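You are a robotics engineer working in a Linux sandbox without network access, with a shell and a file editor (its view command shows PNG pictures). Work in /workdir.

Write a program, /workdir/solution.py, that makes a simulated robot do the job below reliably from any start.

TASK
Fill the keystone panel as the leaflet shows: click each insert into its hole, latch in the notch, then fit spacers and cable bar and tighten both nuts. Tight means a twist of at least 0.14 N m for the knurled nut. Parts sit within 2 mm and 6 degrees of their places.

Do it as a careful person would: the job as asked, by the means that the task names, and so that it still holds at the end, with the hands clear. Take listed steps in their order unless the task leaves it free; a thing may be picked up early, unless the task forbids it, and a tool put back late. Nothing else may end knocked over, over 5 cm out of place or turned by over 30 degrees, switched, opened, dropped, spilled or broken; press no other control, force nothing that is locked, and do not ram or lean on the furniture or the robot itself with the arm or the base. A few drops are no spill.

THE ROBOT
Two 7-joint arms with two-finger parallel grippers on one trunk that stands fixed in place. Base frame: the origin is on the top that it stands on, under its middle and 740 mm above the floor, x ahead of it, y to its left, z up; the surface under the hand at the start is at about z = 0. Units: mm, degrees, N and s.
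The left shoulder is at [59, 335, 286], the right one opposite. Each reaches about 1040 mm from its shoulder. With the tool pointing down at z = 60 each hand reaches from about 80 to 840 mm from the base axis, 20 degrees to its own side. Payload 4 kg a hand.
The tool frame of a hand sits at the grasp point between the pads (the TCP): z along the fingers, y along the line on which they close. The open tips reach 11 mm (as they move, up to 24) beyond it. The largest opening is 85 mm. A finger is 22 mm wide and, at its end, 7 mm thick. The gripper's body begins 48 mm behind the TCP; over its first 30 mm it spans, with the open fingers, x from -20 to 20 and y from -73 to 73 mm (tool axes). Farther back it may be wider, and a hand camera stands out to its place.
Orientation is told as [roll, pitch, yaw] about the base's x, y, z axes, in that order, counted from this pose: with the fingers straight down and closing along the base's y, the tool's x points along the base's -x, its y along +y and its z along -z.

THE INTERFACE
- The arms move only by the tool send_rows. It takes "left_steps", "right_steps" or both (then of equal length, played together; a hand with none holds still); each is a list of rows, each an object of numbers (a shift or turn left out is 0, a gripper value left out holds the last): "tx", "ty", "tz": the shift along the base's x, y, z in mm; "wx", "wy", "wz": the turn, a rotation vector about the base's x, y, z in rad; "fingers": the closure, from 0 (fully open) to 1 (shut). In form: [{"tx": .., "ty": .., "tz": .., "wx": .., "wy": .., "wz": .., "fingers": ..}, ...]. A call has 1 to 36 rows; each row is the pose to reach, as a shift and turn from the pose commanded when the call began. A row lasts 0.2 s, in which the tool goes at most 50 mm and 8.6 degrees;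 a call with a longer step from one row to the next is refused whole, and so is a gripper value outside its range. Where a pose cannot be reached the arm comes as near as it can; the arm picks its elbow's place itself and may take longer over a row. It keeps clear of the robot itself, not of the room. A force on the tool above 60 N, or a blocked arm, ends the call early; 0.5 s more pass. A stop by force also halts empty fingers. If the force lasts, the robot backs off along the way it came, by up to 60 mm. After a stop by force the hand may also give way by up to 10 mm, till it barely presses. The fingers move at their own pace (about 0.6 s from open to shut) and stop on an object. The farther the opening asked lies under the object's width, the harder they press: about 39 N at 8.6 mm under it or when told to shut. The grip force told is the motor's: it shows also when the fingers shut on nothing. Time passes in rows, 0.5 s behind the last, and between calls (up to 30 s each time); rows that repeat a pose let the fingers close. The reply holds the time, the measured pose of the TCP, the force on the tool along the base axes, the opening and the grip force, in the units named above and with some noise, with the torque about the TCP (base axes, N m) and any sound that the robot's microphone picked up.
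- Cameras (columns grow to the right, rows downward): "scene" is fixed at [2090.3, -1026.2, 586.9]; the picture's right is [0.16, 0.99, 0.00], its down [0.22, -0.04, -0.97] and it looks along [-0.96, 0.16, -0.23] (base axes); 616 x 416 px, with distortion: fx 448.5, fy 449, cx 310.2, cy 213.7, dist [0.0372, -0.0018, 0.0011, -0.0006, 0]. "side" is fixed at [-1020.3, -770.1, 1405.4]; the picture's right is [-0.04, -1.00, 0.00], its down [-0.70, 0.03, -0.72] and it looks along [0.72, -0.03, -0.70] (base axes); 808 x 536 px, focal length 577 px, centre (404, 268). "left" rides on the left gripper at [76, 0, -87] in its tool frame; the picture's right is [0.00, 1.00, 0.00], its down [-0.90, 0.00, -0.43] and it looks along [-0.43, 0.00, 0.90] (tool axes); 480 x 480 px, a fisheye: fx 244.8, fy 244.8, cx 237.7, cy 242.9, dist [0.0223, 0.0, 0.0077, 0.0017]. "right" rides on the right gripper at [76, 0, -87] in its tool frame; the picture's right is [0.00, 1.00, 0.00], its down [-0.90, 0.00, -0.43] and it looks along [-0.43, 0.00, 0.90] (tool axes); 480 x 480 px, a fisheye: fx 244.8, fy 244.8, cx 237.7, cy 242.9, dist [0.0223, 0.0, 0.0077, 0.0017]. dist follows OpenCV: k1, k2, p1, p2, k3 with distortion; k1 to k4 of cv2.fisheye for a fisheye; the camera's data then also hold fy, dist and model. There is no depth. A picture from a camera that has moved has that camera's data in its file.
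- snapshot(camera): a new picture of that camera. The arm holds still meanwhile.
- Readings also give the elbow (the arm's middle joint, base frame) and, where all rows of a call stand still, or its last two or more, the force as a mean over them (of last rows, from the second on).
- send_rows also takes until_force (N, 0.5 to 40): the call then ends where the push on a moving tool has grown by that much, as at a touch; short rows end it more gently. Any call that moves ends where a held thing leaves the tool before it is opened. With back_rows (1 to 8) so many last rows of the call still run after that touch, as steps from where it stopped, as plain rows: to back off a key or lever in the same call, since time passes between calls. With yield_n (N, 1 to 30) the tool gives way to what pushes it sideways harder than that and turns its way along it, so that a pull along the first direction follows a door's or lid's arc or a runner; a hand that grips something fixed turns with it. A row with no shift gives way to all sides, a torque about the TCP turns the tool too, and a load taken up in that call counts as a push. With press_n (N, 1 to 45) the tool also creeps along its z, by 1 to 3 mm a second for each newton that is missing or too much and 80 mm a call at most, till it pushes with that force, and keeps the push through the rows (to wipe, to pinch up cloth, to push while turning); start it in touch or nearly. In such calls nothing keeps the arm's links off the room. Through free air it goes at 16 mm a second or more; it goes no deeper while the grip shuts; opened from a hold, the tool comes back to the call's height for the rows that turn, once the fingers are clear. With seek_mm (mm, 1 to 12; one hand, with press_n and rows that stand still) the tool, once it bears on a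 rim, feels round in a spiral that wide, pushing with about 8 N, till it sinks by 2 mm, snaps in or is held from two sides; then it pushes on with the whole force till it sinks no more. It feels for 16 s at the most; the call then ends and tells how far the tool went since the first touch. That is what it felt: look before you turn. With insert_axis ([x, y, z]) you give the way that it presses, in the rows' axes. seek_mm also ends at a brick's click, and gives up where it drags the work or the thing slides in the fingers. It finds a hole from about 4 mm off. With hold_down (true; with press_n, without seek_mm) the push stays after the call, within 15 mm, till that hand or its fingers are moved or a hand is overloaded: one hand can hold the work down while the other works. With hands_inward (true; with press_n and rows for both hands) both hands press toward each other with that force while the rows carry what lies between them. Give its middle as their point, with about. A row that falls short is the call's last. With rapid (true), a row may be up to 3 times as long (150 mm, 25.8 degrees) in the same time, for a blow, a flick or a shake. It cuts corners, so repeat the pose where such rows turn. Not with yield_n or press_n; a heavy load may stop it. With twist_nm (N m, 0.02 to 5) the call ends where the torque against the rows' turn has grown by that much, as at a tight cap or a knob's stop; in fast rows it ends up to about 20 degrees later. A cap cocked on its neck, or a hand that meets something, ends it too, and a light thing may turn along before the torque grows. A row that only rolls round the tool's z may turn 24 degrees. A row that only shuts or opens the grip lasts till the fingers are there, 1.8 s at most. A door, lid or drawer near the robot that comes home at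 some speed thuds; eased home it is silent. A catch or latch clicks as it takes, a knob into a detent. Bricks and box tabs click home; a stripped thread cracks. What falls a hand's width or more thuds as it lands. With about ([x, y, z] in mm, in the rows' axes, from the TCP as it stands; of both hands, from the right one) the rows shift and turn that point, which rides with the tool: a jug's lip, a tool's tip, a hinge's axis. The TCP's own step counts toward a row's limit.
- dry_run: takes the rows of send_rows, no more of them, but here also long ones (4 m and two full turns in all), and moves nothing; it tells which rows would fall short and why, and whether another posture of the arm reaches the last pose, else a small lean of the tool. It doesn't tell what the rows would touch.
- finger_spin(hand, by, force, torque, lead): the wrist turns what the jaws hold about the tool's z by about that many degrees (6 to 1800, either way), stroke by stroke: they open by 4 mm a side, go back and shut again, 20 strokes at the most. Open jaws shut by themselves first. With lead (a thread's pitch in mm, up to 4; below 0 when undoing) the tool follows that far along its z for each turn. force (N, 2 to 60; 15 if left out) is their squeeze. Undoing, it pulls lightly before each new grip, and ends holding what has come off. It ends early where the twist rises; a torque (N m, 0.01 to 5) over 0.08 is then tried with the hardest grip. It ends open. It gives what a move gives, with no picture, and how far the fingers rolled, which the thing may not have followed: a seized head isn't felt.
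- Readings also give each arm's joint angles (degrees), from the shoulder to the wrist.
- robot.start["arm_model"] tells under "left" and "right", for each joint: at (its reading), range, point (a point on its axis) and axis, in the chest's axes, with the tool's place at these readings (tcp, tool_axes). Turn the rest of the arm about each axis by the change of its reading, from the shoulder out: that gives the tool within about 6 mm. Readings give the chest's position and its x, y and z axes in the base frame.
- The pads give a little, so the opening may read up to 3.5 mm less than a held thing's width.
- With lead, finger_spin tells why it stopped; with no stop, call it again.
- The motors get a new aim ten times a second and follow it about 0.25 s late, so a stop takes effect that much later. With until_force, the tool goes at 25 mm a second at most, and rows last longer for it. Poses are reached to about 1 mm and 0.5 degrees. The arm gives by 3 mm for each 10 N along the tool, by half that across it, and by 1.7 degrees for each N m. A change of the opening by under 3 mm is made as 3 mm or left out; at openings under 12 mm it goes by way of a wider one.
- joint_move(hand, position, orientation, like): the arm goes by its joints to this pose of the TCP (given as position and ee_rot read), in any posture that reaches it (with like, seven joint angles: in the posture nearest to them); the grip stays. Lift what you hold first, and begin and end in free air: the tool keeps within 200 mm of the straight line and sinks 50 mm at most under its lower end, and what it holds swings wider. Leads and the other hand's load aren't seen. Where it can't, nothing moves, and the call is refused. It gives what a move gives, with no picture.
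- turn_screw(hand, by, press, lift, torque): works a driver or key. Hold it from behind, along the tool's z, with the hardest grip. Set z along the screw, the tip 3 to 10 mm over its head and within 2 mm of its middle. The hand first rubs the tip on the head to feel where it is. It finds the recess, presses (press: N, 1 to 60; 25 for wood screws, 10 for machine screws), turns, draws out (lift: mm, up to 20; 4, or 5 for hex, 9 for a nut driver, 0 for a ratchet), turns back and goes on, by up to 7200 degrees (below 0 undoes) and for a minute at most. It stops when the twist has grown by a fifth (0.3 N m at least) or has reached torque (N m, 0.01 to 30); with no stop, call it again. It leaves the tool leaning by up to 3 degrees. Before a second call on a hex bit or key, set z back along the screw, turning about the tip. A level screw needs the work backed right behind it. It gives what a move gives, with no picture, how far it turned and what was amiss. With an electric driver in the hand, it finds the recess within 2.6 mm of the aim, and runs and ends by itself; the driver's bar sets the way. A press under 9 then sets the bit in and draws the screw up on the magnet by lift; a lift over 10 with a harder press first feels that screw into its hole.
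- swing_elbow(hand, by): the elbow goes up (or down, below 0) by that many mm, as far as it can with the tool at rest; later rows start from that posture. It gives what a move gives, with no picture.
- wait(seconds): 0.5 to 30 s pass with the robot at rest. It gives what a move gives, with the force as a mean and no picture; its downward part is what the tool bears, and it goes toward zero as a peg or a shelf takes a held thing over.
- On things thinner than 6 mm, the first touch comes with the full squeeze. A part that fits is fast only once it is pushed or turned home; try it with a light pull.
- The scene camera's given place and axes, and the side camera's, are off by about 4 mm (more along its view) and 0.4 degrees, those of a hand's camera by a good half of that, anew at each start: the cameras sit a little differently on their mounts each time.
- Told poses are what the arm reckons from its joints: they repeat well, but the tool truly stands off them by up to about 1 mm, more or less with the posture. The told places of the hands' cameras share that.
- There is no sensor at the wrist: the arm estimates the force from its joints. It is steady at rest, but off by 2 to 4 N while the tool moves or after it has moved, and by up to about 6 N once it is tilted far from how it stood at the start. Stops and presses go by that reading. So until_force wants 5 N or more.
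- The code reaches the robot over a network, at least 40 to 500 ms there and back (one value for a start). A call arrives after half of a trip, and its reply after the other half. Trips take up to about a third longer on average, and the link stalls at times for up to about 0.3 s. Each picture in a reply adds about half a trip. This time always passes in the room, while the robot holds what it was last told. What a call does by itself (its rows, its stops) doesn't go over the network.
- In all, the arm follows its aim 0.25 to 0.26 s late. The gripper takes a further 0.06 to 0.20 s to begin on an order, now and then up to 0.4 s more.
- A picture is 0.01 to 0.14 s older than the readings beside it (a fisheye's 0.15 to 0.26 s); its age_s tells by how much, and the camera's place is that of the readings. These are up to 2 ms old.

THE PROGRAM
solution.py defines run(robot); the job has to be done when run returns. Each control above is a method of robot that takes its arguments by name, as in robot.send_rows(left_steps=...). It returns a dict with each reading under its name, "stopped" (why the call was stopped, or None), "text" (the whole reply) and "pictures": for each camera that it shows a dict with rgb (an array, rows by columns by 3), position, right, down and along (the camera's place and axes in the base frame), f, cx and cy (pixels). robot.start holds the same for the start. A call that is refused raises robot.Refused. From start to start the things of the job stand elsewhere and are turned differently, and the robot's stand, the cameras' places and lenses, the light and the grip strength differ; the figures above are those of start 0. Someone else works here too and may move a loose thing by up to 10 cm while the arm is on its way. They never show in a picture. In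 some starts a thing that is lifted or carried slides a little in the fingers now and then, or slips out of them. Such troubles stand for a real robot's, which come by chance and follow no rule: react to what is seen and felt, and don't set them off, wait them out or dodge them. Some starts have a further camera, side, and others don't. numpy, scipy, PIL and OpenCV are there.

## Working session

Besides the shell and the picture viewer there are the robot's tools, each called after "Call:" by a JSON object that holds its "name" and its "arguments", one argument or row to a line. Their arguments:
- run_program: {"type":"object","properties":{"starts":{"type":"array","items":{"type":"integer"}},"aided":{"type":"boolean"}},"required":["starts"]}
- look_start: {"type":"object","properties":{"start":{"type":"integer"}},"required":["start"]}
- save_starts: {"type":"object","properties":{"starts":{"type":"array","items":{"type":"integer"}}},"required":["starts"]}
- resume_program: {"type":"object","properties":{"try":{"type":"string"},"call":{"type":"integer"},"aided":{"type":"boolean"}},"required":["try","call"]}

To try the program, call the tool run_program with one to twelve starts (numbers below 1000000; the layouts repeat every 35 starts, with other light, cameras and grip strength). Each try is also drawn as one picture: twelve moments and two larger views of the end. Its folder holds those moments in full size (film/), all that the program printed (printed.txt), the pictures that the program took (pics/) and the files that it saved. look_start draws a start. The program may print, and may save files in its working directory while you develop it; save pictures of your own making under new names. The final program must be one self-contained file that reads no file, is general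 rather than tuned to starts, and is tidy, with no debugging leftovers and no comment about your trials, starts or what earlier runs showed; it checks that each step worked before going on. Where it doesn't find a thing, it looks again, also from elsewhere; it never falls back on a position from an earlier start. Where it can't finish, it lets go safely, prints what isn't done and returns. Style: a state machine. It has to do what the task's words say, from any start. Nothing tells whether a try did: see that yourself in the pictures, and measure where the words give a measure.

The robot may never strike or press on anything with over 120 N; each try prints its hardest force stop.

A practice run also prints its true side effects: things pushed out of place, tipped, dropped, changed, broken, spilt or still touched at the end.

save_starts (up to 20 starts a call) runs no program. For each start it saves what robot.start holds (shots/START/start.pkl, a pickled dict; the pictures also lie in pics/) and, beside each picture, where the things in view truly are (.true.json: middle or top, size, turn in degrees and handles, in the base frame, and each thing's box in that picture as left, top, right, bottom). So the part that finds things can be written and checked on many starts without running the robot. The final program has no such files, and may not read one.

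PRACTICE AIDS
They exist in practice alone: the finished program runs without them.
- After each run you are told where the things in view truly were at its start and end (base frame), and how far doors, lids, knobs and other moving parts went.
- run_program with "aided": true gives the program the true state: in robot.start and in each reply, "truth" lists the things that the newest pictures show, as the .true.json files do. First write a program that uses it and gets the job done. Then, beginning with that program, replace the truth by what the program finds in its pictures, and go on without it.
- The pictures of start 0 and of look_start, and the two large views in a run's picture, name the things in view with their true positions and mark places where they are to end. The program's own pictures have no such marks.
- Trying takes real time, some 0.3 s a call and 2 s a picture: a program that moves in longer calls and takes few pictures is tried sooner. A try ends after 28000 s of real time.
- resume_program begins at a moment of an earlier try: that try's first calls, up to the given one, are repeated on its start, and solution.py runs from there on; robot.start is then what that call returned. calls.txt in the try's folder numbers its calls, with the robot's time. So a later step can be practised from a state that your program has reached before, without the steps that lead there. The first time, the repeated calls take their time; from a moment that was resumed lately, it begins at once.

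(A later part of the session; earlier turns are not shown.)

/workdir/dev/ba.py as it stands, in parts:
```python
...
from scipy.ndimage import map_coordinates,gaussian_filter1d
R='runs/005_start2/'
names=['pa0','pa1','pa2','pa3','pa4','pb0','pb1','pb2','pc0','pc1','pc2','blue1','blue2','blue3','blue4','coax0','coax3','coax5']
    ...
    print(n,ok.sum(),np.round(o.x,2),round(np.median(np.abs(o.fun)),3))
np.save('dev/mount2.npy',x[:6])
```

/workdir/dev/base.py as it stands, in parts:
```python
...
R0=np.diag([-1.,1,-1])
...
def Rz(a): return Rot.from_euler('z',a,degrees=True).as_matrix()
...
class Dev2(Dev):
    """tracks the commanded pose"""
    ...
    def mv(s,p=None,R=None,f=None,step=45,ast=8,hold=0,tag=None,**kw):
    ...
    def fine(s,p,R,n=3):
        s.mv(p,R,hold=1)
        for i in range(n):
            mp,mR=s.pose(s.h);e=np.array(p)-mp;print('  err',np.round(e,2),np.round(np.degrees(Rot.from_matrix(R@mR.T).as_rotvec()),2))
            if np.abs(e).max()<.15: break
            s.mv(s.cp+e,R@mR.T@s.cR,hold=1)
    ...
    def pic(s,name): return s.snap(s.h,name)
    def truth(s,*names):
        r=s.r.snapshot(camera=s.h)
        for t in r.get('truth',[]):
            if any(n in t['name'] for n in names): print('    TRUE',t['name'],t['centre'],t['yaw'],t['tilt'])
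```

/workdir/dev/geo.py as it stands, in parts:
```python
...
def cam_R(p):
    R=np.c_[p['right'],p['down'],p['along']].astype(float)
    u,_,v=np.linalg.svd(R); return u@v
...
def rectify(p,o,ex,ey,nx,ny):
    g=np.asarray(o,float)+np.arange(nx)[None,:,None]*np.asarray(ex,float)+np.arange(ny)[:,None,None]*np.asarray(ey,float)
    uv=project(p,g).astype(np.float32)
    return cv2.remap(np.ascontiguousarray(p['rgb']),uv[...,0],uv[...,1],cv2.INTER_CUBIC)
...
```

Call:
{"name": "resume_program", "arguments": {
  "try": "006_start2",
  "call": 54,
  "aided": true
}}

```text
start 2: the program ran to its end; ended at 107 s after 33 calls; force stops 0; side effects: pp insert is still touched; picture: runs/007_start2/film.png
truly, at the start (base frame, mm): bar spacer middle [383.0, -172.0, 20.0], turned -6.0 degrees; bar spacer middle [755.0, -130.0, 34.0], turned -53.0 degrees; cable bar middle [470.0, 36.0, 26.0], turned 0.0 degrees; panel jack middle [422.0, -160.0, 9.0], turned 46.0 degrees; panel jack middle [204.0, -171.0, 9.0], turned -152.0 degrees; panel jack middle [330.0, -26.0, 31.0], turned 12.0 degrees; coax coupler middle [498.0, -26.0, 31.0], turned -5.0 degrees; panel jack middle [316.0, 30.0, 23.0], turned -120.0 degrees; panel jack middle [694.0, 32.0, 23.0], turned -110.0 degrees; panel jack middle [241.0, 41.0, 23.0], turned -168.0 degrees; blanking insert middle [125.0, -103.0, 9.0], turned -129.0 degrees; knurled nut middle [647.0, -12.0, 22.0], turned -130.0 degrees; knurled nut middle [771.0, 24.0, 8.0], turned 77.0 degrees; keystone panel leaflet middle [470.0, 193.0, 133.0], turned -1.0 degrees; keystone panel middle [470.0, -100.0, 41.0], turned 0.0 degrees; panel work board middle [470.0, -38.0, 14.0], turned 0.0 degrees
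truly, at the end (base frame, mm): bar spacer middle [383.0, -172.0, 20.0], turned -6.0 degrees; bar spacer middle [755.0, -130.0, 34.0], turned -53.0 degrees; cable bar middle [470.0, 36.0, 26.0], turned 0.0 degrees; panel jack middle [422.0, -160.0, 9.0], turned 46.0 degrees; panel jack middle [204.0, -171.0, 9.0], turned -152.0 degrees; panel jack middle [434.0, -100.0, 32.0], turned 0.0 degrees; coax coupler middle [498.0, -26.0, 31.0], turned -5.0 degrees; panel jack middle [316.0, 30.0, 23.0], turned -116.0 degrees; panel jack middle [694.0, 32.0, 23.0], turned -107.0 degrees; panel jack middle [241.0, 41.0, 23.0], turned -157.0 degrees; blanking insert middle [125.0, -103.0, 9.0], turned -129.0 degrees; knurled nut middle [647.0, -12.0, 22.0], turned -130.0 degrees; knurled nut middle [771.0, 24.0, 8.0], turned 77.0 degrees; keystone panel middle [470.0, -100.0, 41.0], turned 0.0 degrees; panel work board middle [470.0, -38.0, 14.0], turned 0.0 degrees; keystone panel leaflet middle [470.0, 193.0, 133.0], turned -1.0 degrees
 [-0.  -0.2  0.1]
  err [-0.2  0.1 -0.2] [-0.   0.1 -0.3]
hover t 84.3 [434.2, -100.1, 74.9] [-0.1, 0.0, 179.8] F [1.1, -0.8, 0.8] T [0.05, 0.17, -0.01] gap 20.0 48.0 {}
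z71 t 85.8 [433.3, -99.9, 70.4] [0.0, 0.0, 179.8] F [1.5, -1.6, 0.3] T [0.25, 0.07, 0.02] gap 20.0 47.9 {}
z70 t 87.1 [433.5, -99.9, 69.4] [-0.1, 0.1, 179.8] F [1.2, -1.7, 0.8] T [0.4, 0.06, 0.04] gap 20.0 47.6 {}
z69 t 88.5 [433.5, -99.6, 69.0] [-0.1, 0.1, 179.8] F [0.6, -1.0, 2.4] T [0.3, 0.08, -0.07] gap 20.0 47.7 {}
z68 t 89.8 [433.5, -99.6, 68.5] [0.0, 0.1, 179.8] F [0.7, -1.5, 3.5] T [0.31, 0.16, -0.09] gap 20.0 48.0 {}
z67 t 91.0 [433.6, -99.9, 67.3] [0.0, 0.0, 179.8] F [-0.1, -1.2, 4.4] T [0.24, 0.05, -0.12] gap 20.0 47.9 {}
z66 t 92.3 [433.6, -99.8, 67.1] [0.0, 0.0, 179.8] F [-0.5, -1.5, 5.9] T [0.25, 0.05, -0.1] gap 20.0 47.4 {}
z65 t 93.7 [433.6, -99.8, 66.6] [0.0, 0.0, 179.8] F [-0.7, -1.7, 7.6] T [0.18, 0.16, 0.0] gap 20.0 47.7 {}
z64 t 95.0 [433.6, -99.8, 66.5] [0.0, 0.0, 179.8] F [-0.8, -1.8, 8.4] T [0.17, 0.16, -0.01] gap 20.0 48.1 {}
z63 t 96.3 [433.6, -99.6, 66.0] [0.1, 0.0, 179.8] F [-1.0, -1.7, 9.3] T [0.06, 0.16, 0.03] gap 20.0 48.2 {}
z62 t 97.6 [433.6, -99.6, 65.8] [0.1, 0.0, 179.8] F [-1.3, -1.8, 10.5] T [0.0, 0.17, 0.04] gap 20.0 48.0 {}
z61 t 98.9 [433.5, -99.8, 65.2] [0.1, 0.0, 179.8] F [-2.5, -1.3, 11.1] T [-0.07, 0.11, 0.05] gap 20.0 47.9 {}
z60 t 100.2 [433.5, -99.8, 65.1] [0.1, 0.0, 179.8] F [-2.8, -1.4, 12.1] T [-0.06, 0.11, 0.03] gap 20.0 48.2 {}
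z59 t 101.5 [433.7, -99.7, 63.9] [0.1, 0.0, 179.8] F [-3.3, -2.0, 12.3] T [0.1, -0.04, 0.01] gap 20.0 47.3 {}
z58 t 102.8 [433.6, -99.5, 62.6] [0.1, 0.0, 179.8] F [-2.6, -3.1, 12.7] T [0.22, 0.1, 0.16] gap 20.0 48.3 {}
z57 t 104.1 [433.6, -99.7, 61.2] [0.1, 0.0, 179.8] F [-1.7, -2.1, 12.6] T [0.2, 0.22, -0.03] gap 20.0 48.1 {'heard': 'snap'}
z56 t 105.4 [433.7, -99.7, 61.2] [0.1, 0.0, 179.8] F [-2.3, -2.5, 15.1] T [0.17, 0.25, -0.01] gap 20.0 47.6 {}
z55 t 106.7 [433.7, -99.7, 61.2] [0.0, -0.1, 179.8] F [-2.7, -2.9, 17.3] T [0.17, 0.3, -0.02] gap 20.0 47.5 {}
    TRUE panel jack [422.0, -160.0, 9.0] 46.0 90
    TRUE panel jack [204.0, -171.0, 9.0] -152.0 90
    TRUE panel jack [434.0, -100.0, 32.0] 0.0 1
    TRUE panel jack [316.0, 30.0, 23.0] -116.0 90
    TRUE panel jack [694.0, 32.0, 23.0] -107.0 90
    TRUE panel jack [241.0, 41.0, 23.0] -157.0 90
    TRUE keystone panel [470.0, -100.0, 41.0] 0.0 0
    TRUE panel work board [470.0, -38.0, 14.0] 0.0 0
    TRUE keystone panel leaflet [470.0, 193.0, 133.0] -1.0 0
```

```bash
cd /workdir; sed -n 50,72p runs/007_start2/calls.txt; head -12 runs/007_start2/printed.txt | cut -c1-200; python3 - <<'E'
import pickle,sys,glob
sys.path.insert(0,'dev')
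from geo import *
from PIL import Image
L=lambda n:pickle.load(open('runs/007_start2/'+n+'.pkl','rb'))['pic']
ims=[L(n)['rgb'][190:350,160:320] for n in ('g0','g1','g2','g3')]
Image.fromarray(np.hstack(ims)).resize((1600,400),Image.LANCZOS).save('pics/m.png')
E
cat > dev/e5.py <<'E'
def run(robot):
    d=Dev2(robot)
    R=Rz(-180)@R0
    for off in ((0.6,0),(-0.6,0),(1.2,0),(-1.2,0),(2,0),(0,0.8),(0,-0.8),(0,1.5),(0,-1.5)):
        p=np.array([434+off[0],-100+off[1],0.])
        d.mv(p+[0,0,78],R)
        d.fine(p+[0,0,72.5],R,n=2)
        d.mv(d.cp-[0,0,8],step=1,until_force=6,tag=str(off))
        d.mv(d.cp+[0,0,10])
    for off in ((1.5,0),):
        p=np.array([434+off[0],-100+off[1],0.])
        d.fine(p+[0,0,72.5],R,n=2)
        d.mv(hold=2,press_n=20,seek_mm=3,tag='seek'); print(d.last['text'])
        d.truth('jack','panel')
E
cat dev/base.py dev/e5.py > solution.py
```

```text
50 68.0 s wait
51 68.2 s snapshot
52 69.2 s send_rows
53 70.3 s wait
54 70.5 s snapshot
55 71.7 s send_rows
56 72.8 s send_rows
57 73.9 s send_rows
58 75.0 s send_rows
59 76.8 s send_rows
60 77.0 s snapshot
61 78.2 s send_rows
62 78.4 s snapshot
63 79.9 s send_rows
64 81.0 s send_rows
65 82.1 s send_rows
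66 83.2 s send_rows
67 84.3 s send_rows
68 84.5 s snapshot
69 85.8 s send_rows
70 87.1 s send_rows
71 88.5 s send_rows
72 89.8 s send_rows
  err [ 0.  -0.1  0.2] [0.06 0.22 0.1 ]
  err [ 0.  -0.2  0.3] [0.06 0.22 0.1 ]
  err [0.  0.8 0. ] [ 0.06 -0.29 -0.4 ]
grip t 76.8 [330.2, -25.7, 60.3] [-0.3, 0.1, -168.0] F [0.5, -1.8, 1.0] T [0.24, 0.12, 0.0] gap 20.0 47.7 {}
lift t 78.2 [330.2, -25.9, 109.7] [-0.3, 0.1, -168.0] F [2.3, -1.6, -0.2] T [0.18, 0.6, 0.07] gap 20.0 47.8 {}
  err [ 0.  -0.1  0.7] [0.  0.3 0. ]
  err [-0.2  0.1 -0.4] [-0.  -0.2  0.1]
  err [-0.2  0.1 -0.2] [-0.   0.1 -0.3]
hover t 84.3 [434.2, -100.1, 74.9] [-0.1, 0.0, 179.8] F [1.1, -0.8, 0.8] T [0.05, 0.17, -0.01] gap 20.0 48.0 {}
z71 t 85.8 [433.3, -99.9, 70.4] [0.0, 0.0, 179.8] F [1.5, -1.6, 0.3] T [0.25, 0.07, 0.02] gap 20.0 47.9 {}
z70 t 87.1 [433.5, -99.9, 69.4] [-0.1, 0.1, 179.8] F [1.2, -1.7, 0.8] T [0.4, 0.06, 0.04] gap 20.0 47.6 {}
z69 t 88.5 [433.5, -99.6, 69.0] [-0.1, 0.1, 179.8] F [0.6, -1.0, 2.4] T [0.3, 0.08, -0.07] gap 20.0 47.7 {}
```

View /workdir/pics/m.png

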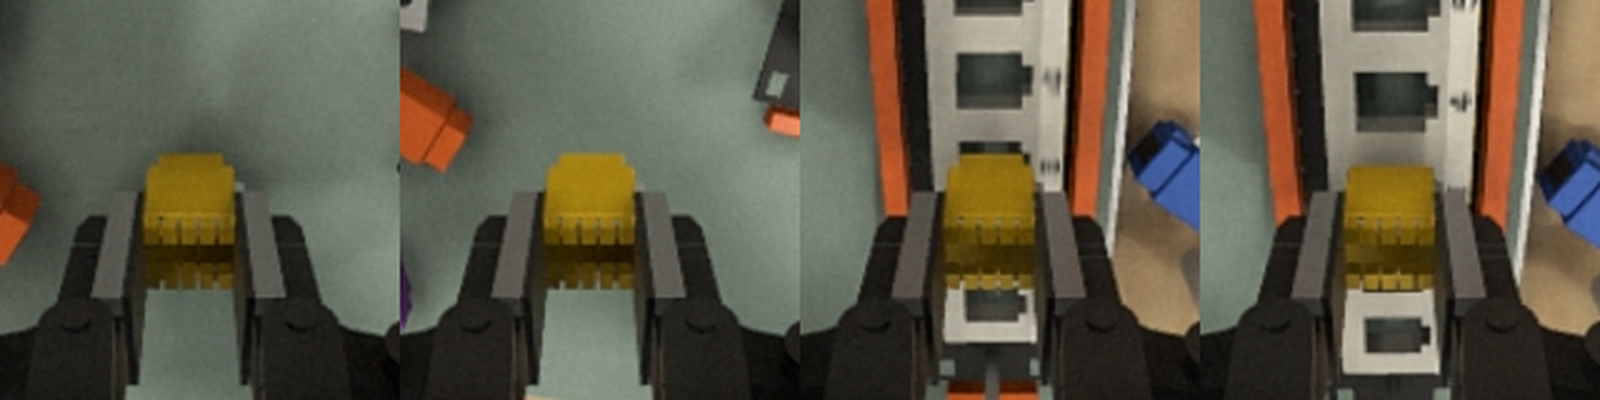

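Call:
{"name": "resume_program", "arguments": {
  "try": "007_start2",
  "call": 67,
  "aided": true
}}

```text
start 2: the program ran to its end; ended at 155 s after 59 calls; force stops 0; side effects: pp insert is still touched; picture: runs/008_start2/film.png
truly, at the start (base frame, mm): bar spacer middle [383.0, -172.0, 20.0], turned -6.0 degrees; bar spacer middle [755.0, -130.0, 34.0], turned -53.0 degrees; cable bar middle [470.0, 36.0, 26.0], turned 0.0 degrees; panel jack middle [422.0, -160.0, 9.0], turned 46.0 degrees; panel jack middle [204.0, -171.0, 9.0], turned -152.0 degrees; panel jack middle [330.0, -26.0, 31.0], turned 12.0 degrees; coax coupler middle [498.0, -26.0, 31.0], turned -5.0 degrees; panel jack middle [316.0, 30.0, 23.0], turned -120.0 degrees; panel jack middle [694.0, 32.0, 23.0], turned -110.0 degrees; panel jack middle [241.0, 41.0, 23.0], turned -168.0 degrees; blanking insert middle [125.0, -103.0, 9.0], turned -129.0 degrees; knurled nut middle [647.0, -12.0, 22.0], turned -130.0 degrees; knurled nut middle [771.0, 24.0, 8.0], turned 77.0 degrees; keystone panel leaflet middle [470.0, 193.0, 133.0], turned -1.0 degrees; keystone panel middle [470.0, -100.0, 41.0], turned 0.0 degrees; panel work board middle [470.0, -38.0, 14.0], turned 0.0 degrees
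truly, at the end (base frame, mm): bar spacer middle [383.0, -172.0, 20.0], turned -6.0 degrees; bar spacer middle [755.0, -130.0, 34.0], turned -53.0 degrees; cable bar middle [470.0, 36.0, 26.0], turned 0.0 degrees; panel jack middle [422.0, -160.0, 9.0], turned 46.0 degrees; panel jack middle [204.0, -171.0, 9.0], turned -152.0 degrees; panel jack middle [435.0, -101.0, 33.0], turned 0.0 degrees; coax coupler middle [498.0, -26.0, 31.0], turned -5.0 degrees; panel jack middle [316.0, 30.0, 23.0], turned -120.0 degrees; panel jack middle [694.0, 32.0, 23.0], turned -110.0 degrees; panel jack middle [241.0, 41.0, 23.0], turned -168.0 degrees; blanking insert middle [125.0, -103.0, 9.0], turned -129.0 degrees; knurled nut middle [647.0, -12.0, 22.0], turned -130.0 degrees; knurled nut middle [771.0, 24.0, 8.0], turned 77.0 degrees; keystone panel middle [470.0, -101.0, 41.0], turned 0.0 degrees; panel work board middle [470.0, -38.0, 14.0], turned 0.0 degrees; keystone panel leaflet middle [470.0, 193.0, 133.0], turned -1.0 degrees
n the row's line, as far along as the tool got"}
  err [ 0.5  1.4 -0.9] [ 0.3 -0.3  0.1]
  err [ 0.5  1.3 -0.5] [ 0.4 -0.3  0.1]
(0, 1.5) t 139.1 [433.0, -99.6, 70.8] [0.0, 0.0, -179.7] F [-1.0, -2.5, 1.8] T [0.08, 0.2, 0.0] gap 20.0 48.0 {'stopped': "stopped in row 5 (right hand): the force on the tool changed by as much as was asked; the commanded pose now lies on the row's line, as far along as the tool got"}
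  err [-0.5 -2.2 -0.3] [-0.2  0.1  0.2]
  err [-0.8 -1.2  0.4] [-0.6  0.1 -0.2]
(0, -1.5) t 146.5 [434.4, -100.2, 67.9] [-0.2, 0.3, 179.8] F [-0.9, 1.4, 4.3] T [0.61, 0.18, -0.02] gap 20.0 47.2 {}
  err [-0.2 -2.   0.3] [-0.1  0.1  0.2]
  err [-0.6  0.3  0.1] [-0.1  0.1 -0.3]
seek t 154.4 [435.7, -100.2, 61.5] [0.1, -0.1, 179.8] F [-1.2, -2.2, 1.8] T [0.32, -0.03, 0.06] gap 20.0 47.5 {'stopped': 'stopped in row 3 (right hand): it sank and bears again, or is held from two sides; the commanded pose is now the measured one', 'the right tool went since the first touch': [-0.5, -0.2, -5.1], 'heard': 'snap'}
clock: 154.4
left_position: [349.8, 449.9, 400.4]
left_ee_rot: [0.0, 0.0, 0.0]
left_ft_force: [1.0, 1.1, 1.1]
left_mean force: [1.01, 1.07, 1.07]
left_torque: [-0.18, 0.13, 0.0]
left_finger_gap: 85.3
left_grasp_force: 0.0
left_joint angles: [-93.3, 22.1, -99.4, 88.0, 21.9, 95.4, 175.3]
left_elbow: [38.0, 482.1, 678.0]
right_position: [435.7, -100.2, 61.5]
right_ee_rot: [0.1, -0.1, 179.8]
right_ft_force: [-1.2, -2.2, 1.8]
right_mean force: [-1.04, -1.56, 9.3]
right_torque: [0.32, -0.03, 0.06]
right_finger_gap: 20.0
right_grasp_force: 47.5
right_joint angles: [24.4, 37.5, -10.2, 106.0, 10.2, 37.5, -40.8]
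right_elbow: [295.0, -229.8, 620.0]
right joints allow a turn about the tool's z of: [200.0, -270.0]
the right tool went since the first touch: [-0.5, -0.2, -5.1]
chest position: [-0.1, 0.1, 285.9]
chest axes: [[1.0, 0.0, 0.0], [0.0, 1.0, 0.0], [0.0, 0.0, 1.0]]
heard: snap
stopped in row 3 (right hand): it sank and bears again, or is held from two sides; the commanded pose is now the measured one
    TRUE panel jack [422.0, -160.0, 9.0] 46.0 90
    TRUE panel jack [204.0, -171.0, 9.0] -152.0 90
    TRUE panel jack [435.0, -101.0, 33.0] 0.0 4
    TRUE panel jack [316.0, 30.0, 23.0] -120.0 90
    TRUE panel jack [694.0, 32.0, 23.0] -110.0 90
    TRUE panel jack [241.0, 41.0, 23.0] -168.0 90
    TRUE keystone panel [470.0, -101.0, 41.0] 0.0 0
    TRUE panel work board [470.0, -38.0, 14.0] 0.0 0
    TRUE keystone panel leaflet [470.0, 193.0, 133.0] -1.0 0
```

```bash
cd /workdir; grep -v -E "^(left|chest)" runs/008_start2/printed.txt | cut -c1-150 | head -50
```

```text
  err [0.5 0.  0.1] [ 0.   0.  -0.3]
  err [ 0.4 -0.1  0. ] [-0.1  0.1  0.2]
(0.6, 0) t 91.0 [435.1, -99.8, 66.7] [0.0, 0.0, 179.8] F [1.2, -0.3, 1.4] T [0.19, 0.24, 0.1] gap 20.0 47.3 {'stopped': "stopped in row 8 (right hand)
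  err [-0.2 -0.1 -0.3] [-0.1 -0.  -0.3]
  err [-0.4 -0.2 -0.4] [0.2 0.1 0.2]
(-0.6, 0) t 97.6 [433.1, -100.0, 72.5] [-0.1, -0.2, -179.9] F [1.7, 0.5, -0.7] T [0.07, -0.08, 0.0] gap 20.0 47.7 {'stopped': "stopped in row 4 (right
  err [ 0.2  0.9 -1.7] [-0.   0.1 -0.2]
  err [ 0.1  0.6 -1.7] [ 0.2  0.2 -0.1]
(1.2, 0) t 104.3 [435.6, -100.2, 74.2] [0.2, -0.3, 179.6] F [-0.2, 0.0, 1.7] T [0.27, 0.04, -0.05] gap 20.0 47.9 {'stopped': "stopped in row 5 (right 
  err [ 0.6 -0.3 -0.6] [-0.2  0.1 -0.1]
  err [ 0.5 -0.4 -0.3] [ 0.  -0.1 -0.2]
(-1.2, 0) t 111.5 [432.5, -99.2, 70.4] [0.1, -0.1, -179.8] F [0.1, -1.7, 0.5] T [0.26, -0.06, 0.09] gap 20.0 47.7 {'stopped': "stopped in row 7 (right
  err [0.3 0.2 0. ] [-0.3  0.1  0.2]
  err [ 0.1 -0.1  0.3] [ 0.1 -0.2  0.2]
(2, 0) t 118.8 [435.6, -99.9, 66.3] [-0.1, -0.1, 179.9] F [-3.7, 1.5, 1.4] T [0.04, 0.2, 0.1] gap 20.0 47.8 {}
  err [-0.9  0.8  0.2] [0.  0.3 0.2]
  err [ 0.   0.  -0.3] [-0.  -0.2  0.2]
(0, 0.8) t 125.7 [433.9, -99.1, 71.1] [0.1, -0.2, 179.8] F [1.4, -0.6, 1.6] T [0.09, 0.3, -0.15] gap 20.0 48.9 {'stopped': "stopped in row 5 (right ha
  err [-0.4 -1.  -0.5] [-0.1  0.3 -0.4]
  err [-0.6 -0.5 -0.7] [-0.6  0.   0.1]
(0, -0.8) t 132.3 [434.4, -100.1, 71.5] [0.1, 0.3, 179.9] F [2.7, 1.6, -1.1] T [0.23, 0.1, 0.06] gap 20.0 48.5 {'stopped': "stopped in row 4 (right ha
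  err [ 0.5  1.4 -0.9] [ 0.3 -0.3  0.1]
  err [ 0.5  1.3 -0.5] [ 0.4 -0.3  0.1]
(0, 1.5) t 139.1 [433.0, -99.6, 70.8] [0.0, 0.0, -179.7] F [-1.0, -2.5, 1.8] T [0.08, 0.2, 0.0] gap 20.0 48.0 {'stopped': "stopped in row 5 (right han
  err [-0.5 -2.2 -0.3] [-0.2  0.1  0.2]
  err [-0.8 -1.2  0.4] [-0.6  0.1 -0.2]
(0, -1.5) t 146.5 [434.4, -100.2, 67.9] [-0.2, 0.3, 179.8] F [-0.9, 1.4, 4.3] T [0.61, 0.18, -0.02] gap 20.0 47.2 {}
  err [-0.2 -2.   0.3] [-0.1  0.1  0.2]
  err [-0.6  0.3  0.1] [-0.1  0.1 -0.3]
seek t 154.4 [435.7, -100.2, 61.5] [0.1, -0.1, 179.8] F [-1.2, -2.2, 1.8] T [0.32, -0.03, 0.06] gap 20.0 47.5 {'stopped': 'stopped in row 3 (right han
clock: 154.4
right_position: [435.7, -100.2, 61.5]
right_ee_rot: [0.1, -0.1, 179.8]
right_ft_force: [-1.2, -2.2, 1.8]
right_mean force: [-1.04, -1.56, 9.3]
right_torque: [0.32, -0.03, 0.06]
right_finger_gap: 20.0
right_grasp_force: 47.5
right_joint angles: [24.4, 37.5, -10.2, 106.0, 10.2, 37.5, -40.8]
right_elbow: [295.0, -229.8, 620.0]
right joints allow a turn about the tool's z of: [200.0, -270.0]
the right tool went since the first touch: [-0.5, -0.2, -5.1]
heard: snap
stopped in row 3 (right hand): it sank and bears again, or is held from two sides; the commanded pose is now the measured one
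    TRUE panel jack [422.0, -160.0, 9.0] 46.0 90
    TRUE panel jack [204.0, -171.0, 9.0] -152.0 90
    TRUE panel jack [435.0, -101.0, 33.0] 0.0 4
    TRUE panel jack [316.0, 30.0, 23.0] -120.0 90
    TRUE panel jack [694.0, 32.0, 23.0] -110.0 90
    TRUE panel jack [241.0, 41.0, 23.0] -168.0 90
```

```bash
cd /workdir; cat > dev/tri.py <<'E'
import pickle,sys
sys.path.insert(0,'dev')
from geo import *
from base import *
from PIL import Image
M2=np.load('dev/mount2.npy')
def corr(p,m=M2):
    q=dict(p);Rc=cam_R(p);q['position']=p['position']+Rc@m[:3];Rn=Rc@Rot.from_rotvec(np.radians(m[3:6])).as_matrix()
    q['right'],q['down'],q['along']=Rn.T;return q
def L(n,run='005_start2'): return corr(pickle.load(open(f'runs/{run}/{n}.pkl','rb'))['pic'])
def vplane(p,c,w,z0,z1,s=8,grid=5):
    v=np.array(c[:2],float)-p['position'][:2];v/=np.linalg.norm(v);ex=np.array([v[1],-v[0],0])
    im=rectify(p,np.array([c[0],c[1],z1])-ex*w/2,ex/s,[0,0,-1/s],int(w*s),int((z1-z0)*s)).copy()
    for z in range(int(z0),int(z1)+1):
        if z%grid==0:
            y=int((z1-z)*s);cv2.line(im,(0,y),(10,y),(255,0,0),1);cv2.putText(im,str(z),(12,y+4),0,.4,(0,0,255),1)
    cv2.line(im,(int(w*s/2),0),(int(w*s/2),im.shape[0]),(255,0,0),1)
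    return im
E
python3 - <<'E'
exec(open('dev/tri.py').read())
a=[vplane(L(n),[469.66-112,-100.47],30,10,78) for n in('pa2','pa3','blue1','blue5','yel0','yel5')]
b=[vplane(L(n),[469.66+112,-100.47],30,10,78) for n in('pa2','pa1','blue2','nut1','nut4','coax4')]
Image.fromarray(np.vstack([np.hstack(a),np.hstack(b)])).save('pics/m.png')
rows=[]
for n,z in (('pa1',29),('pa3',29),('coax4',29),('coax0',29)):
    im=rectify(L(n),[340-.34,52-.47,z],[.2,0,0],[0,-.2,0],1300,160).copy()
    for x in (-112,112): cv2.circle(im,(650+x*5,80),15,(255,0,0),1)
    cv2.rectangle(im,(40,40),(1260,120),(255,0,0),1)
    rows.append(im)
Image.fromarray(np.vstack(rows)).save('pics/m2.png')
E
```

```text
(no output)
```

View /workdir/pics/m.png

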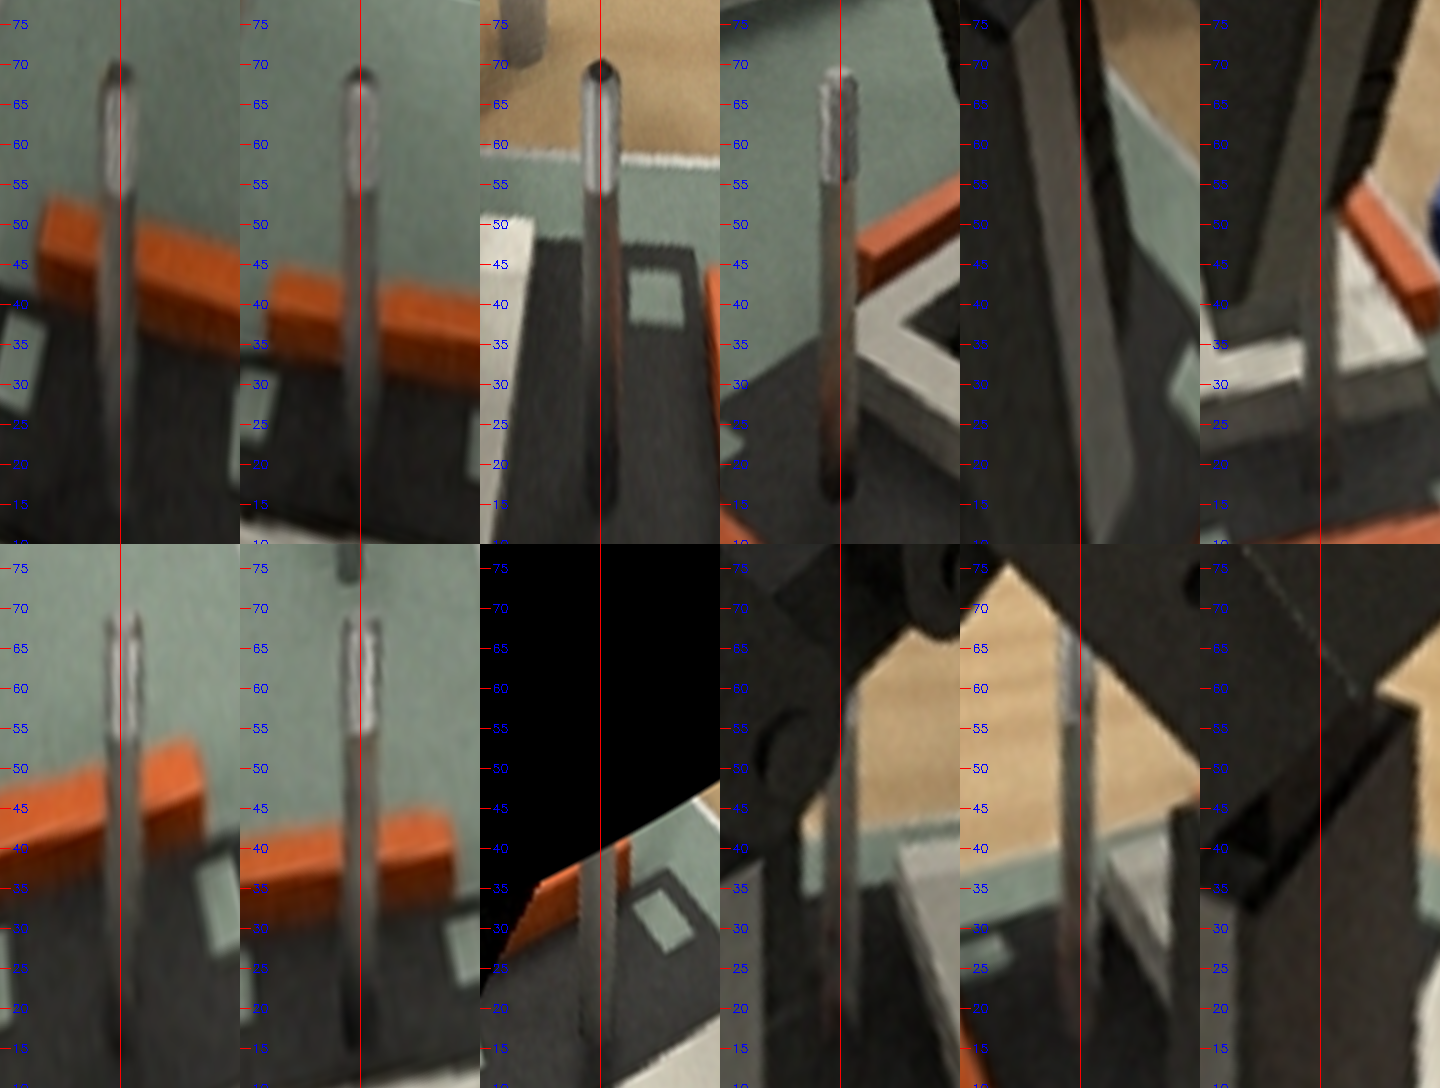

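View /workdir/pics/m2.png

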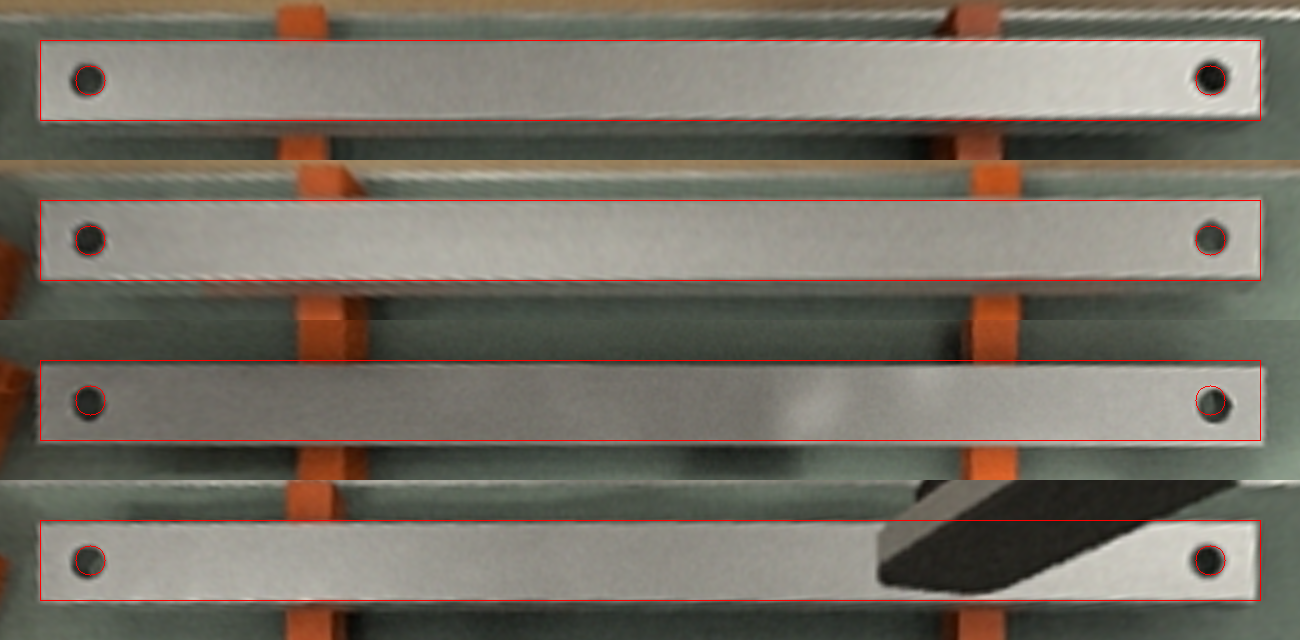

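```bash
cd /workdir; cat > dev/e6.py <<'E'
def run(robot):
    d=Dev2(robot)
    R=Rz(-180)@R0
    d.mv(f=0.6,tag='open'); d.mv(d.cp+[0,0,70]); d.truth('jack','panel')
    # spacer 1
    d.mv([383,-172,130],R); d.mv([383,-172,48.3],R,step=20,hold=1); d.mv(f=1,tag='grip spacer'); d.pic('s0')
    d.mv([383,-172,130]); d.mv([358,-100,130]); d.mv([358,-100,122],hold=1,tag='hover'); d.pic('s1')
    d.mv([358,-100,62],step=4,until_force=6,tag='down'); d.pic('s2')
    d.mv(f=0.7); d.mv(d.cp+[0,0,70]); d.truth('spacer')
    # spacer 2
    Rt=Rz(16.4-180)@R0
    Rt=Rot.from_rotvec(np.radians(-15)*np.array([-np.sin(.286),np.cos(.286),0])).as_matrix()@Rt
    tip=np.array([755,-130,38.])
    d.mv([680,-130,150],Rt,f=0.5); d.mv(tip-Rt[:,2]*24+[0,0,40]); d.mv(tip-Rt[:,2]*24,hold=1,step=20,tag='at'); d.mv(f=1,tag='grip spacer')
    d.mv(d.cp+[-20,0,80],tag='lift'); tip=np.array([582,-100,97.]); d.mv(tip-Rt[:,2]*24+[0,0,10]);d.mv(tip-Rt[:,2]*24,hold=1,tag='hover'); d.pic('s3')
    d.mv(d.cp-[0,0,60],step=4,until_force=6,tag='down')
    d.mv(f=0.7); d.mv(d.cp+[0,0,70]); d.truth('spacer')
    # bar
    d.mv([470,36,130],R,f=0.6); d.mv([470,36,45.3],step=20,hold=1); d.pic('b0'); d.mv(f=1,tag='grip bar'); d.mv([470,36,110]); d.pic('b1')
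    d.mv([470,-100.3,110]); d.mv([470,-100.3,94],hold=1,tag='hover'); d.pic('b2')
    d.mv([470,-100.3,74],step=2,until_force=6,tag='down'); d.pic('b3'); d.truth('bar','panel')
    d.mv(f=0.7); d.mv(d.cp+[0,0,50]); d.truth('bar')
    # nut
    d.mv([647,-12,130],Rz(-120)@R0,f=0.55); d.mv([647,-12,43],step=20,hold=1); d.pic('n0'); d.mv(f=1,tag='grip nut'); d.mv([647,-12,110]); d.pic('n1')
    d.mv([582,-100.3,110],R); d.mv([582,-100.3,101],hold=1,tag='hover'); d.pic('n2')
    d.mv([582,-100.3,88],step=1,until_force=5,tag='down'); d.pic('n3'); d.truth('nut')
E
cat dev/base.py dev/e6.py > solution.py; tail -2 runs/008_start2/calls.txt
```

```text
125 154.4 s send_rows
126 154.6 s snapshot
```

Call:
{"name": "resume_program", "arguments": {
  "try": "008_start2",
  "call": 125,
  "aided": true
}}

```text
start 2: the program ran to its end; ended at 220 s after 55 calls; force stops 0; side effects: pp nut is still touched; picture: runs/009_start2/film.png
truly, at the start (base frame, mm): bar spacer middle [383.0, -172.0, 20.0], turned -6.0 degrees; bar spacer middle [755.0, -130.0, 34.0], turned -53.0 degrees; cable bar middle [470.0, 36.0, 26.0], turned 0.0 degrees; panel jack middle [422.0, -160.0, 9.0], turned 46.0 degrees; panel jack middle [204.0, -171.0, 9.0], turned -152.0 degrees; panel jack middle [330.0, -26.0, 31.0], turned 12.0 degrees; coax coupler middle [498.0, -26.0, 31.0], turned -5.0 degrees; panel jack middle [316.0, 30.0, 23.0], turned -120.0 degrees; panel jack middle [694.0, 32.0, 23.0], turned -110.0 degrees; panel jack middle [241.0, 41.0, 23.0], turned -168.0 degrees; blanking insert middle [125.0, -103.0, 9.0], turned -129.0 degrees; knurled nut middle [647.0, -12.0, 22.0], turned -130.0 degrees; knurled nut middle [771.0, 24.0, 8.0], turned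 77.0 degrees; keystone panel leaflet middle [470.0, 193.0, 133.0], turned -1.0 degrees; keystone panel middle [470.0, -100.0, 41.0], turned 0.0 degrees; panel work board middle [470.0, -38.0, 14.0], turned 0.0 degrees
truly, at the end (base frame, mm): bar spacer middle [358.0, -100.0, 36.0], turned -6.0 degrees; bar spacer middle [582.0, -100.0, 36.0], turned -45.0 degrees; cable bar middle [470.0, -101.0, 59.0], turned 0.0 degrees; panel jack middle [422.0, -160.0, 9.0], turned 46.0 degrees; panel jack middle [204.0, -171.0, 9.0], turned -152.0 degrees; panel jack middle [435.0, -101.0, 33.0], turned 0.0 degrees; coax coupler middle [498.0, -26.0, 31.0], turned -5.0 degrees; panel jack middle [316.0, 30.0, 23.0], turned -120.0 degrees; panel jack middle [694.0, 32.0, 23.0], turned -110.0 degrees; panel jack middle [241.0, 41.0, 23.0], turned -167.0 degrees; blanking insert middle [125.0, -103.0, 9.0], turned -129.0 degrees; knurled nut middle [582.0, -100.0, 74.0], turned 168.0 degrees; knurled nut middle [771.0, 24.0, 8.0], turned 77.0 degrees; keystone panel middle [470.0, -100.0, 41.0], turned 0.0 degrees; panel work board middle [470.0, -38.0, 14.0], turned 0.0 degrees; keystone panel leaflet middle [470.0, 193.0, 133.0], turned -1.0 degrees
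 t 180.5 [728.8, -131.8, 140.9] [0.1, 15.3, -163.4] F [0.6, 0.0, -0.5] T [0.11, 0.28, 0.01] gap 13.3 47.9 {}
hover t 183.2 [575.5, -101.2, 120.0] [0.1, 15.3, -163.4] F [-0.1, 0.5, -0.1] T [0.07, -0.03, -0.03] gap 13.3 47.8 {}
down t 185.0 [576.9, -100.8, 113.8] [0.1, 15.3, -163.4] F [1.7, -0.6, 0.0] T [0.05, 0.33, -0.01] gap 13.3 47.6 {'stopped': "stopped in row 4 (right hand): the force on the tool changed by as much as was asked; the commanded pose now lies on the row's line, as far along as the tool got"}
    TRUE bar spacer [358.0, -100.0, 36.0] -6.0 0
    TRUE bar spacer [582.0, -100.0, 36.0] -45.0 0
grip bar t 194.9 [469.5, 35.6, 44.8] [0.1, -0.1, -179.9] F [0.6, -1.9, 0.9] T [0.3, 0.07, -0.01] gap 15.9 48.0 {}
hover t 199.0 [469.0, -100.8, 93.8] [0.1, -0.1, -179.9] F [0.7, -0.9, 0.6] T [0.14, 0.03, 0.13] gap 15.9 47.6 {}
down t 202.3 [469.9, -100.7, 77.6] [0.1, -0.1, -179.9] F [0.1, -1.2, 2.3] T [0.19, -0.17, 0.02] gap 15.9 48.1 {'stopped': "stopped in row 10 (right hand): the force on the tool changed by as much as was asked; the commanded pose now lies on the row's line, as far along as the tool got"}
    TRUE bar spacer [358.0, -100.0, 36.0] -6.0 0
    TRUE bar spacer [582.0, -100.0, 36.0] -45.0 0
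    TRUE cable bar [470.0, -101.0, 59.0] 0.0 0
    TRUE panel jack [422.0, -160.0, 9.0] 46.0 90
    TRUE panel jack [204.0, -171.0, 9.0] -152.0 90
    TRUE panel jack [435.0, -101.0, 33.0] 0.0 3
    TRUE panel jack [316.0, 30.0, 23.0] -119.0 90
    TRUE panel jack [694.0, 32.0, 23.0] -110.0 90
    TRUE panel jack [241.0, 41.0, 23.0] -167.0 90
    TRUE keystone panel [470.0, -100.0, 41.0] 0.0 0
    TRUE panel work board [470.0, -38.0, 14.0] 0.0 0
    TRUE keystone panel leaflet [470.0, 193.0, 133.0] -1.0 0
    TRUE bar spacer [358.0, -100.0, 36.0] -6.0 0
    TRUE bar spacer [582.0, -100.0, 36.0] -45.0 0
    TRUE cable bar [470.0, -101.0, 59.0] 0.0 0
grip nut t 211.2 [646.2, -12.1, 42.9] [-0.3, -0.2, -120.2] F [0.1, -0.7, 1.3] T [0.24, 0.01, 0.02] gap 19.7 47.6 {}
hover t 216.3 [581.2, -100.1, 101.4] [-0.3, 0.0, -179.9] F [-0.4, -1.3, -0.4] T [0.16, 0.05, -0.17] gap 19.7 47.8 {}
down t 219.0 [581.6, -100.3, 95.8] [-0.4, 0.0, -179.9] F [1.1, -1.0, 1.3] T [0.45, 0.3, 0.02] gap 19.7 48.4 {'stopped': "stopped in row 9 (right hand): the force on the tool changed by as much as was asked; the commanded pose now lies on the row's line, as far along as the tool got"}
    TRUE knurled nut [582.0, -100.0, 74.0] 168.0 0
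    TRUE knurled nut [771.0, 24.0, 8.0] 77.0 0
```

```bash
cd /workdir; cut -c1-190 runs/009_start2/printed.txt | grep -v -E "board|leaflet"; tail -3 runs/009_start2/calls.txt; python3 - <<'E'
import pickle,sys,glob
from PIL import Image
import numpy as np
L=lambda n:pickle.load(open('runs/009_start2/'+n+'.pkl','rb'))['pic']
ims=[L(n)['rgb'][190:350,160:320] for n in ('s0','s1','s2','s3','n0','n1','n2','n3')]
a=np.array(Image.fromarray(np.vstack([np.hstack(ims[:4]),np.hstack(ims[4:])])).resize((1440,720),Image.LANCZOS))
b=np.hstack([L(n)['rgb'] for n in ('b1','b2','b3')])
Image.fromarray(np.vstack([a,b])).save('pics/m.png')
E
```

```text
open t 155.9 [436.1, -100.0, 61.7] [0.1, -0.1, 179.8] F [-0.1, -1.5, 0.5] T [0.31, -0.02, 0.04] gap 33.6 0.1 {}
    TRUE panel jack [422.0, -160.0, 9.0] 46.0 90
    TRUE panel jack [204.0, -171.0, 9.0] -152.0 90
    TRUE panel jack [435.0, -101.0, 33.0] 0.0 4
    TRUE panel jack [316.0, 30.0, 23.0] -120.0 90
    TRUE panel jack [694.0, 32.0, 23.0] -110.0 90
    TRUE panel jack [241.0, 41.0, 23.0] -168.0 90
    TRUE keystone panel [470.0, -101.0, 41.0] 0.0 0
grip spacer t 161.7 [383.1, -172.3, 48.3] [0.1, -0.1, 179.8] F [0.8, -0.2, 1.0] T [0.18, 0.08, -0.07] gap 13.9 48.1 {}
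hover t 165.4 [357.8, -99.8, 121.6] [0.1, -0.1, 179.8] F [0.9, -1.0, 0.5] T [0.2, 0.01, 0.06] gap 13.9 47.8 {}
down t 169.5 [357.9, -100.1, 64.2] [0.1, -0.2, 179.8] F [0.4, -1.5, 1.3] T [0.28, -0.07, 0.08] gap 13.9 48.1 {'stopped': "stopped in row 15 (right hand): the force on the tool changed by as 
    TRUE bar spacer [358.0, -100.0, 36.0] -6.0 0
    TRUE bar spacer [755.0, -130.0, 34.0] -53.0 0
at t 177.4 [749.5, -131.8, 60.8] [0.1, 15.2, -163.4] F [0.9, -0.8, 1.3] T [0.13, 0.22, 0.0] gap 42.3 0.1 {}
grip spacer t 179.2 [749.6, -131.6, 61.2] [0.1, 15.3, -163.4] F [0.8, -0.8, 1.4] T [0.1, 0.18, 0.03] gap 13.3 48.1 {}
lift t 180.5 [728.8, -131.8, 140.9] [0.1, 15.3, -163.4] F [0.6, 0.0, -0.5] T [0.11, 0.28, 0.01] gap 13.3 47.9 {}
hover t 183.2 [575.5, -101.2, 120.0] [0.1, 15.3, -163.4] F [-0.1, 0.5, -0.1] T [0.07, -0.03, -0.03] gap 13.3 47.8 {}
down t 185.0 [576.9, -100.8, 113.8] [0.1, 15.3, -163.4] F [1.7, -0.6, 0.0] T [0.05, 0.33, -0.01] gap 13.3 47.6 {'stopped': "stopped in row 4 (right hand): the force on the tool changed by as
    TRUE bar spacer [358.0, -100.0, 36.0] -6.0 0
    TRUE bar spacer [582.0, -100.0, 36.0] -45.0 0
grip bar t 194.9 [469.5, 35.6, 44.8] [0.1, -0.1, -179.9] F [0.6, -1.9, 0.9] T [0.3, 0.07, -0.01] gap 15.9 48.0 {}
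hover t 199.0 [469.0, -100.8, 93.8] [0.1, -0.1, -179.9] F [0.7, -0.9, 0.6] T [0.14, 0.03, 0.13] gap 15.9 47.6 {}
down t 202.3 [469.9, -100.7, 77.6] [0.1, -0.1, -179.9] F [0.1, -1.2, 2.3] T [0.19, -0.17, 0.02] gap 15.9 48.1 {'stopped': "stopped in row 10 (right hand): the force on the tool changed by as
    TRUE bar spacer [358.0, -100.0, 36.0] -6.0 0
    TRUE bar spacer [582.0, -100.0, 36.0] -45.0 0
    TRUE cable bar [470.0, -101.0, 59.0] 0.0 0
    TRUE panel jack [422.0, -160.0, 9.0] 46.0 90
    TRUE panel jack [204.0, -171.0, 9.0] -152.0 90
    TRUE panel jack [435.0, -101.0, 33.0] 0.0 3
    TRUE panel jack [316.0, 30.0, 23.0] -119.0 90
    TRUE panel jack [694.0, 32.0, 23.0] -110.0 90
    TRUE panel jack [241.0, 41.0, 23.0] -167.0 90
    TRUE keystone panel [470.0, -100.0, 41.0] 0.0 0
    TRUE bar spacer [358.0, -100.0, 36.0] -6.0 0
    TRUE bar spacer [582.0, -100.0, 36.0] -45.0 0
    TRUE cable bar [470.0, -101.0, 59.0] 0.0 0
grip nut t 211.2 [646.2, -12.1, 42.9] [-0.3, -0.2, -120.2] F [0.1, -0.7, 1.3] T [0.24, 0.01, 0.02] gap 19.7 47.6 {}
hover t 216.3 [581.2, -100.1, 101.4] [-0.3, 0.0, -179.9] F [-0.4, -1.3, -0.4] T [0.16, 0.05, -0.17] gap 19.7 47.8 {}
down t 219.0 [581.6, -100.3, 95.8] [-0.4, 0.0, -179.9] F [1.1, -1.0, 1.3] T [0.45, 0.3, 0.02] gap 19.7 48.4 {'stopped': "stopped in row 9 (right hand): the force on the tool changed by as mu
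    TRUE knurled nut [582.0, -100.0, 74.0] 168.0 0
    TRUE knurled nut [771.0, 24.0, 8.0] 77.0 0
178 219.0 s send_rows
179 219.2 s snapshot
180 219.5 s snapshot
```

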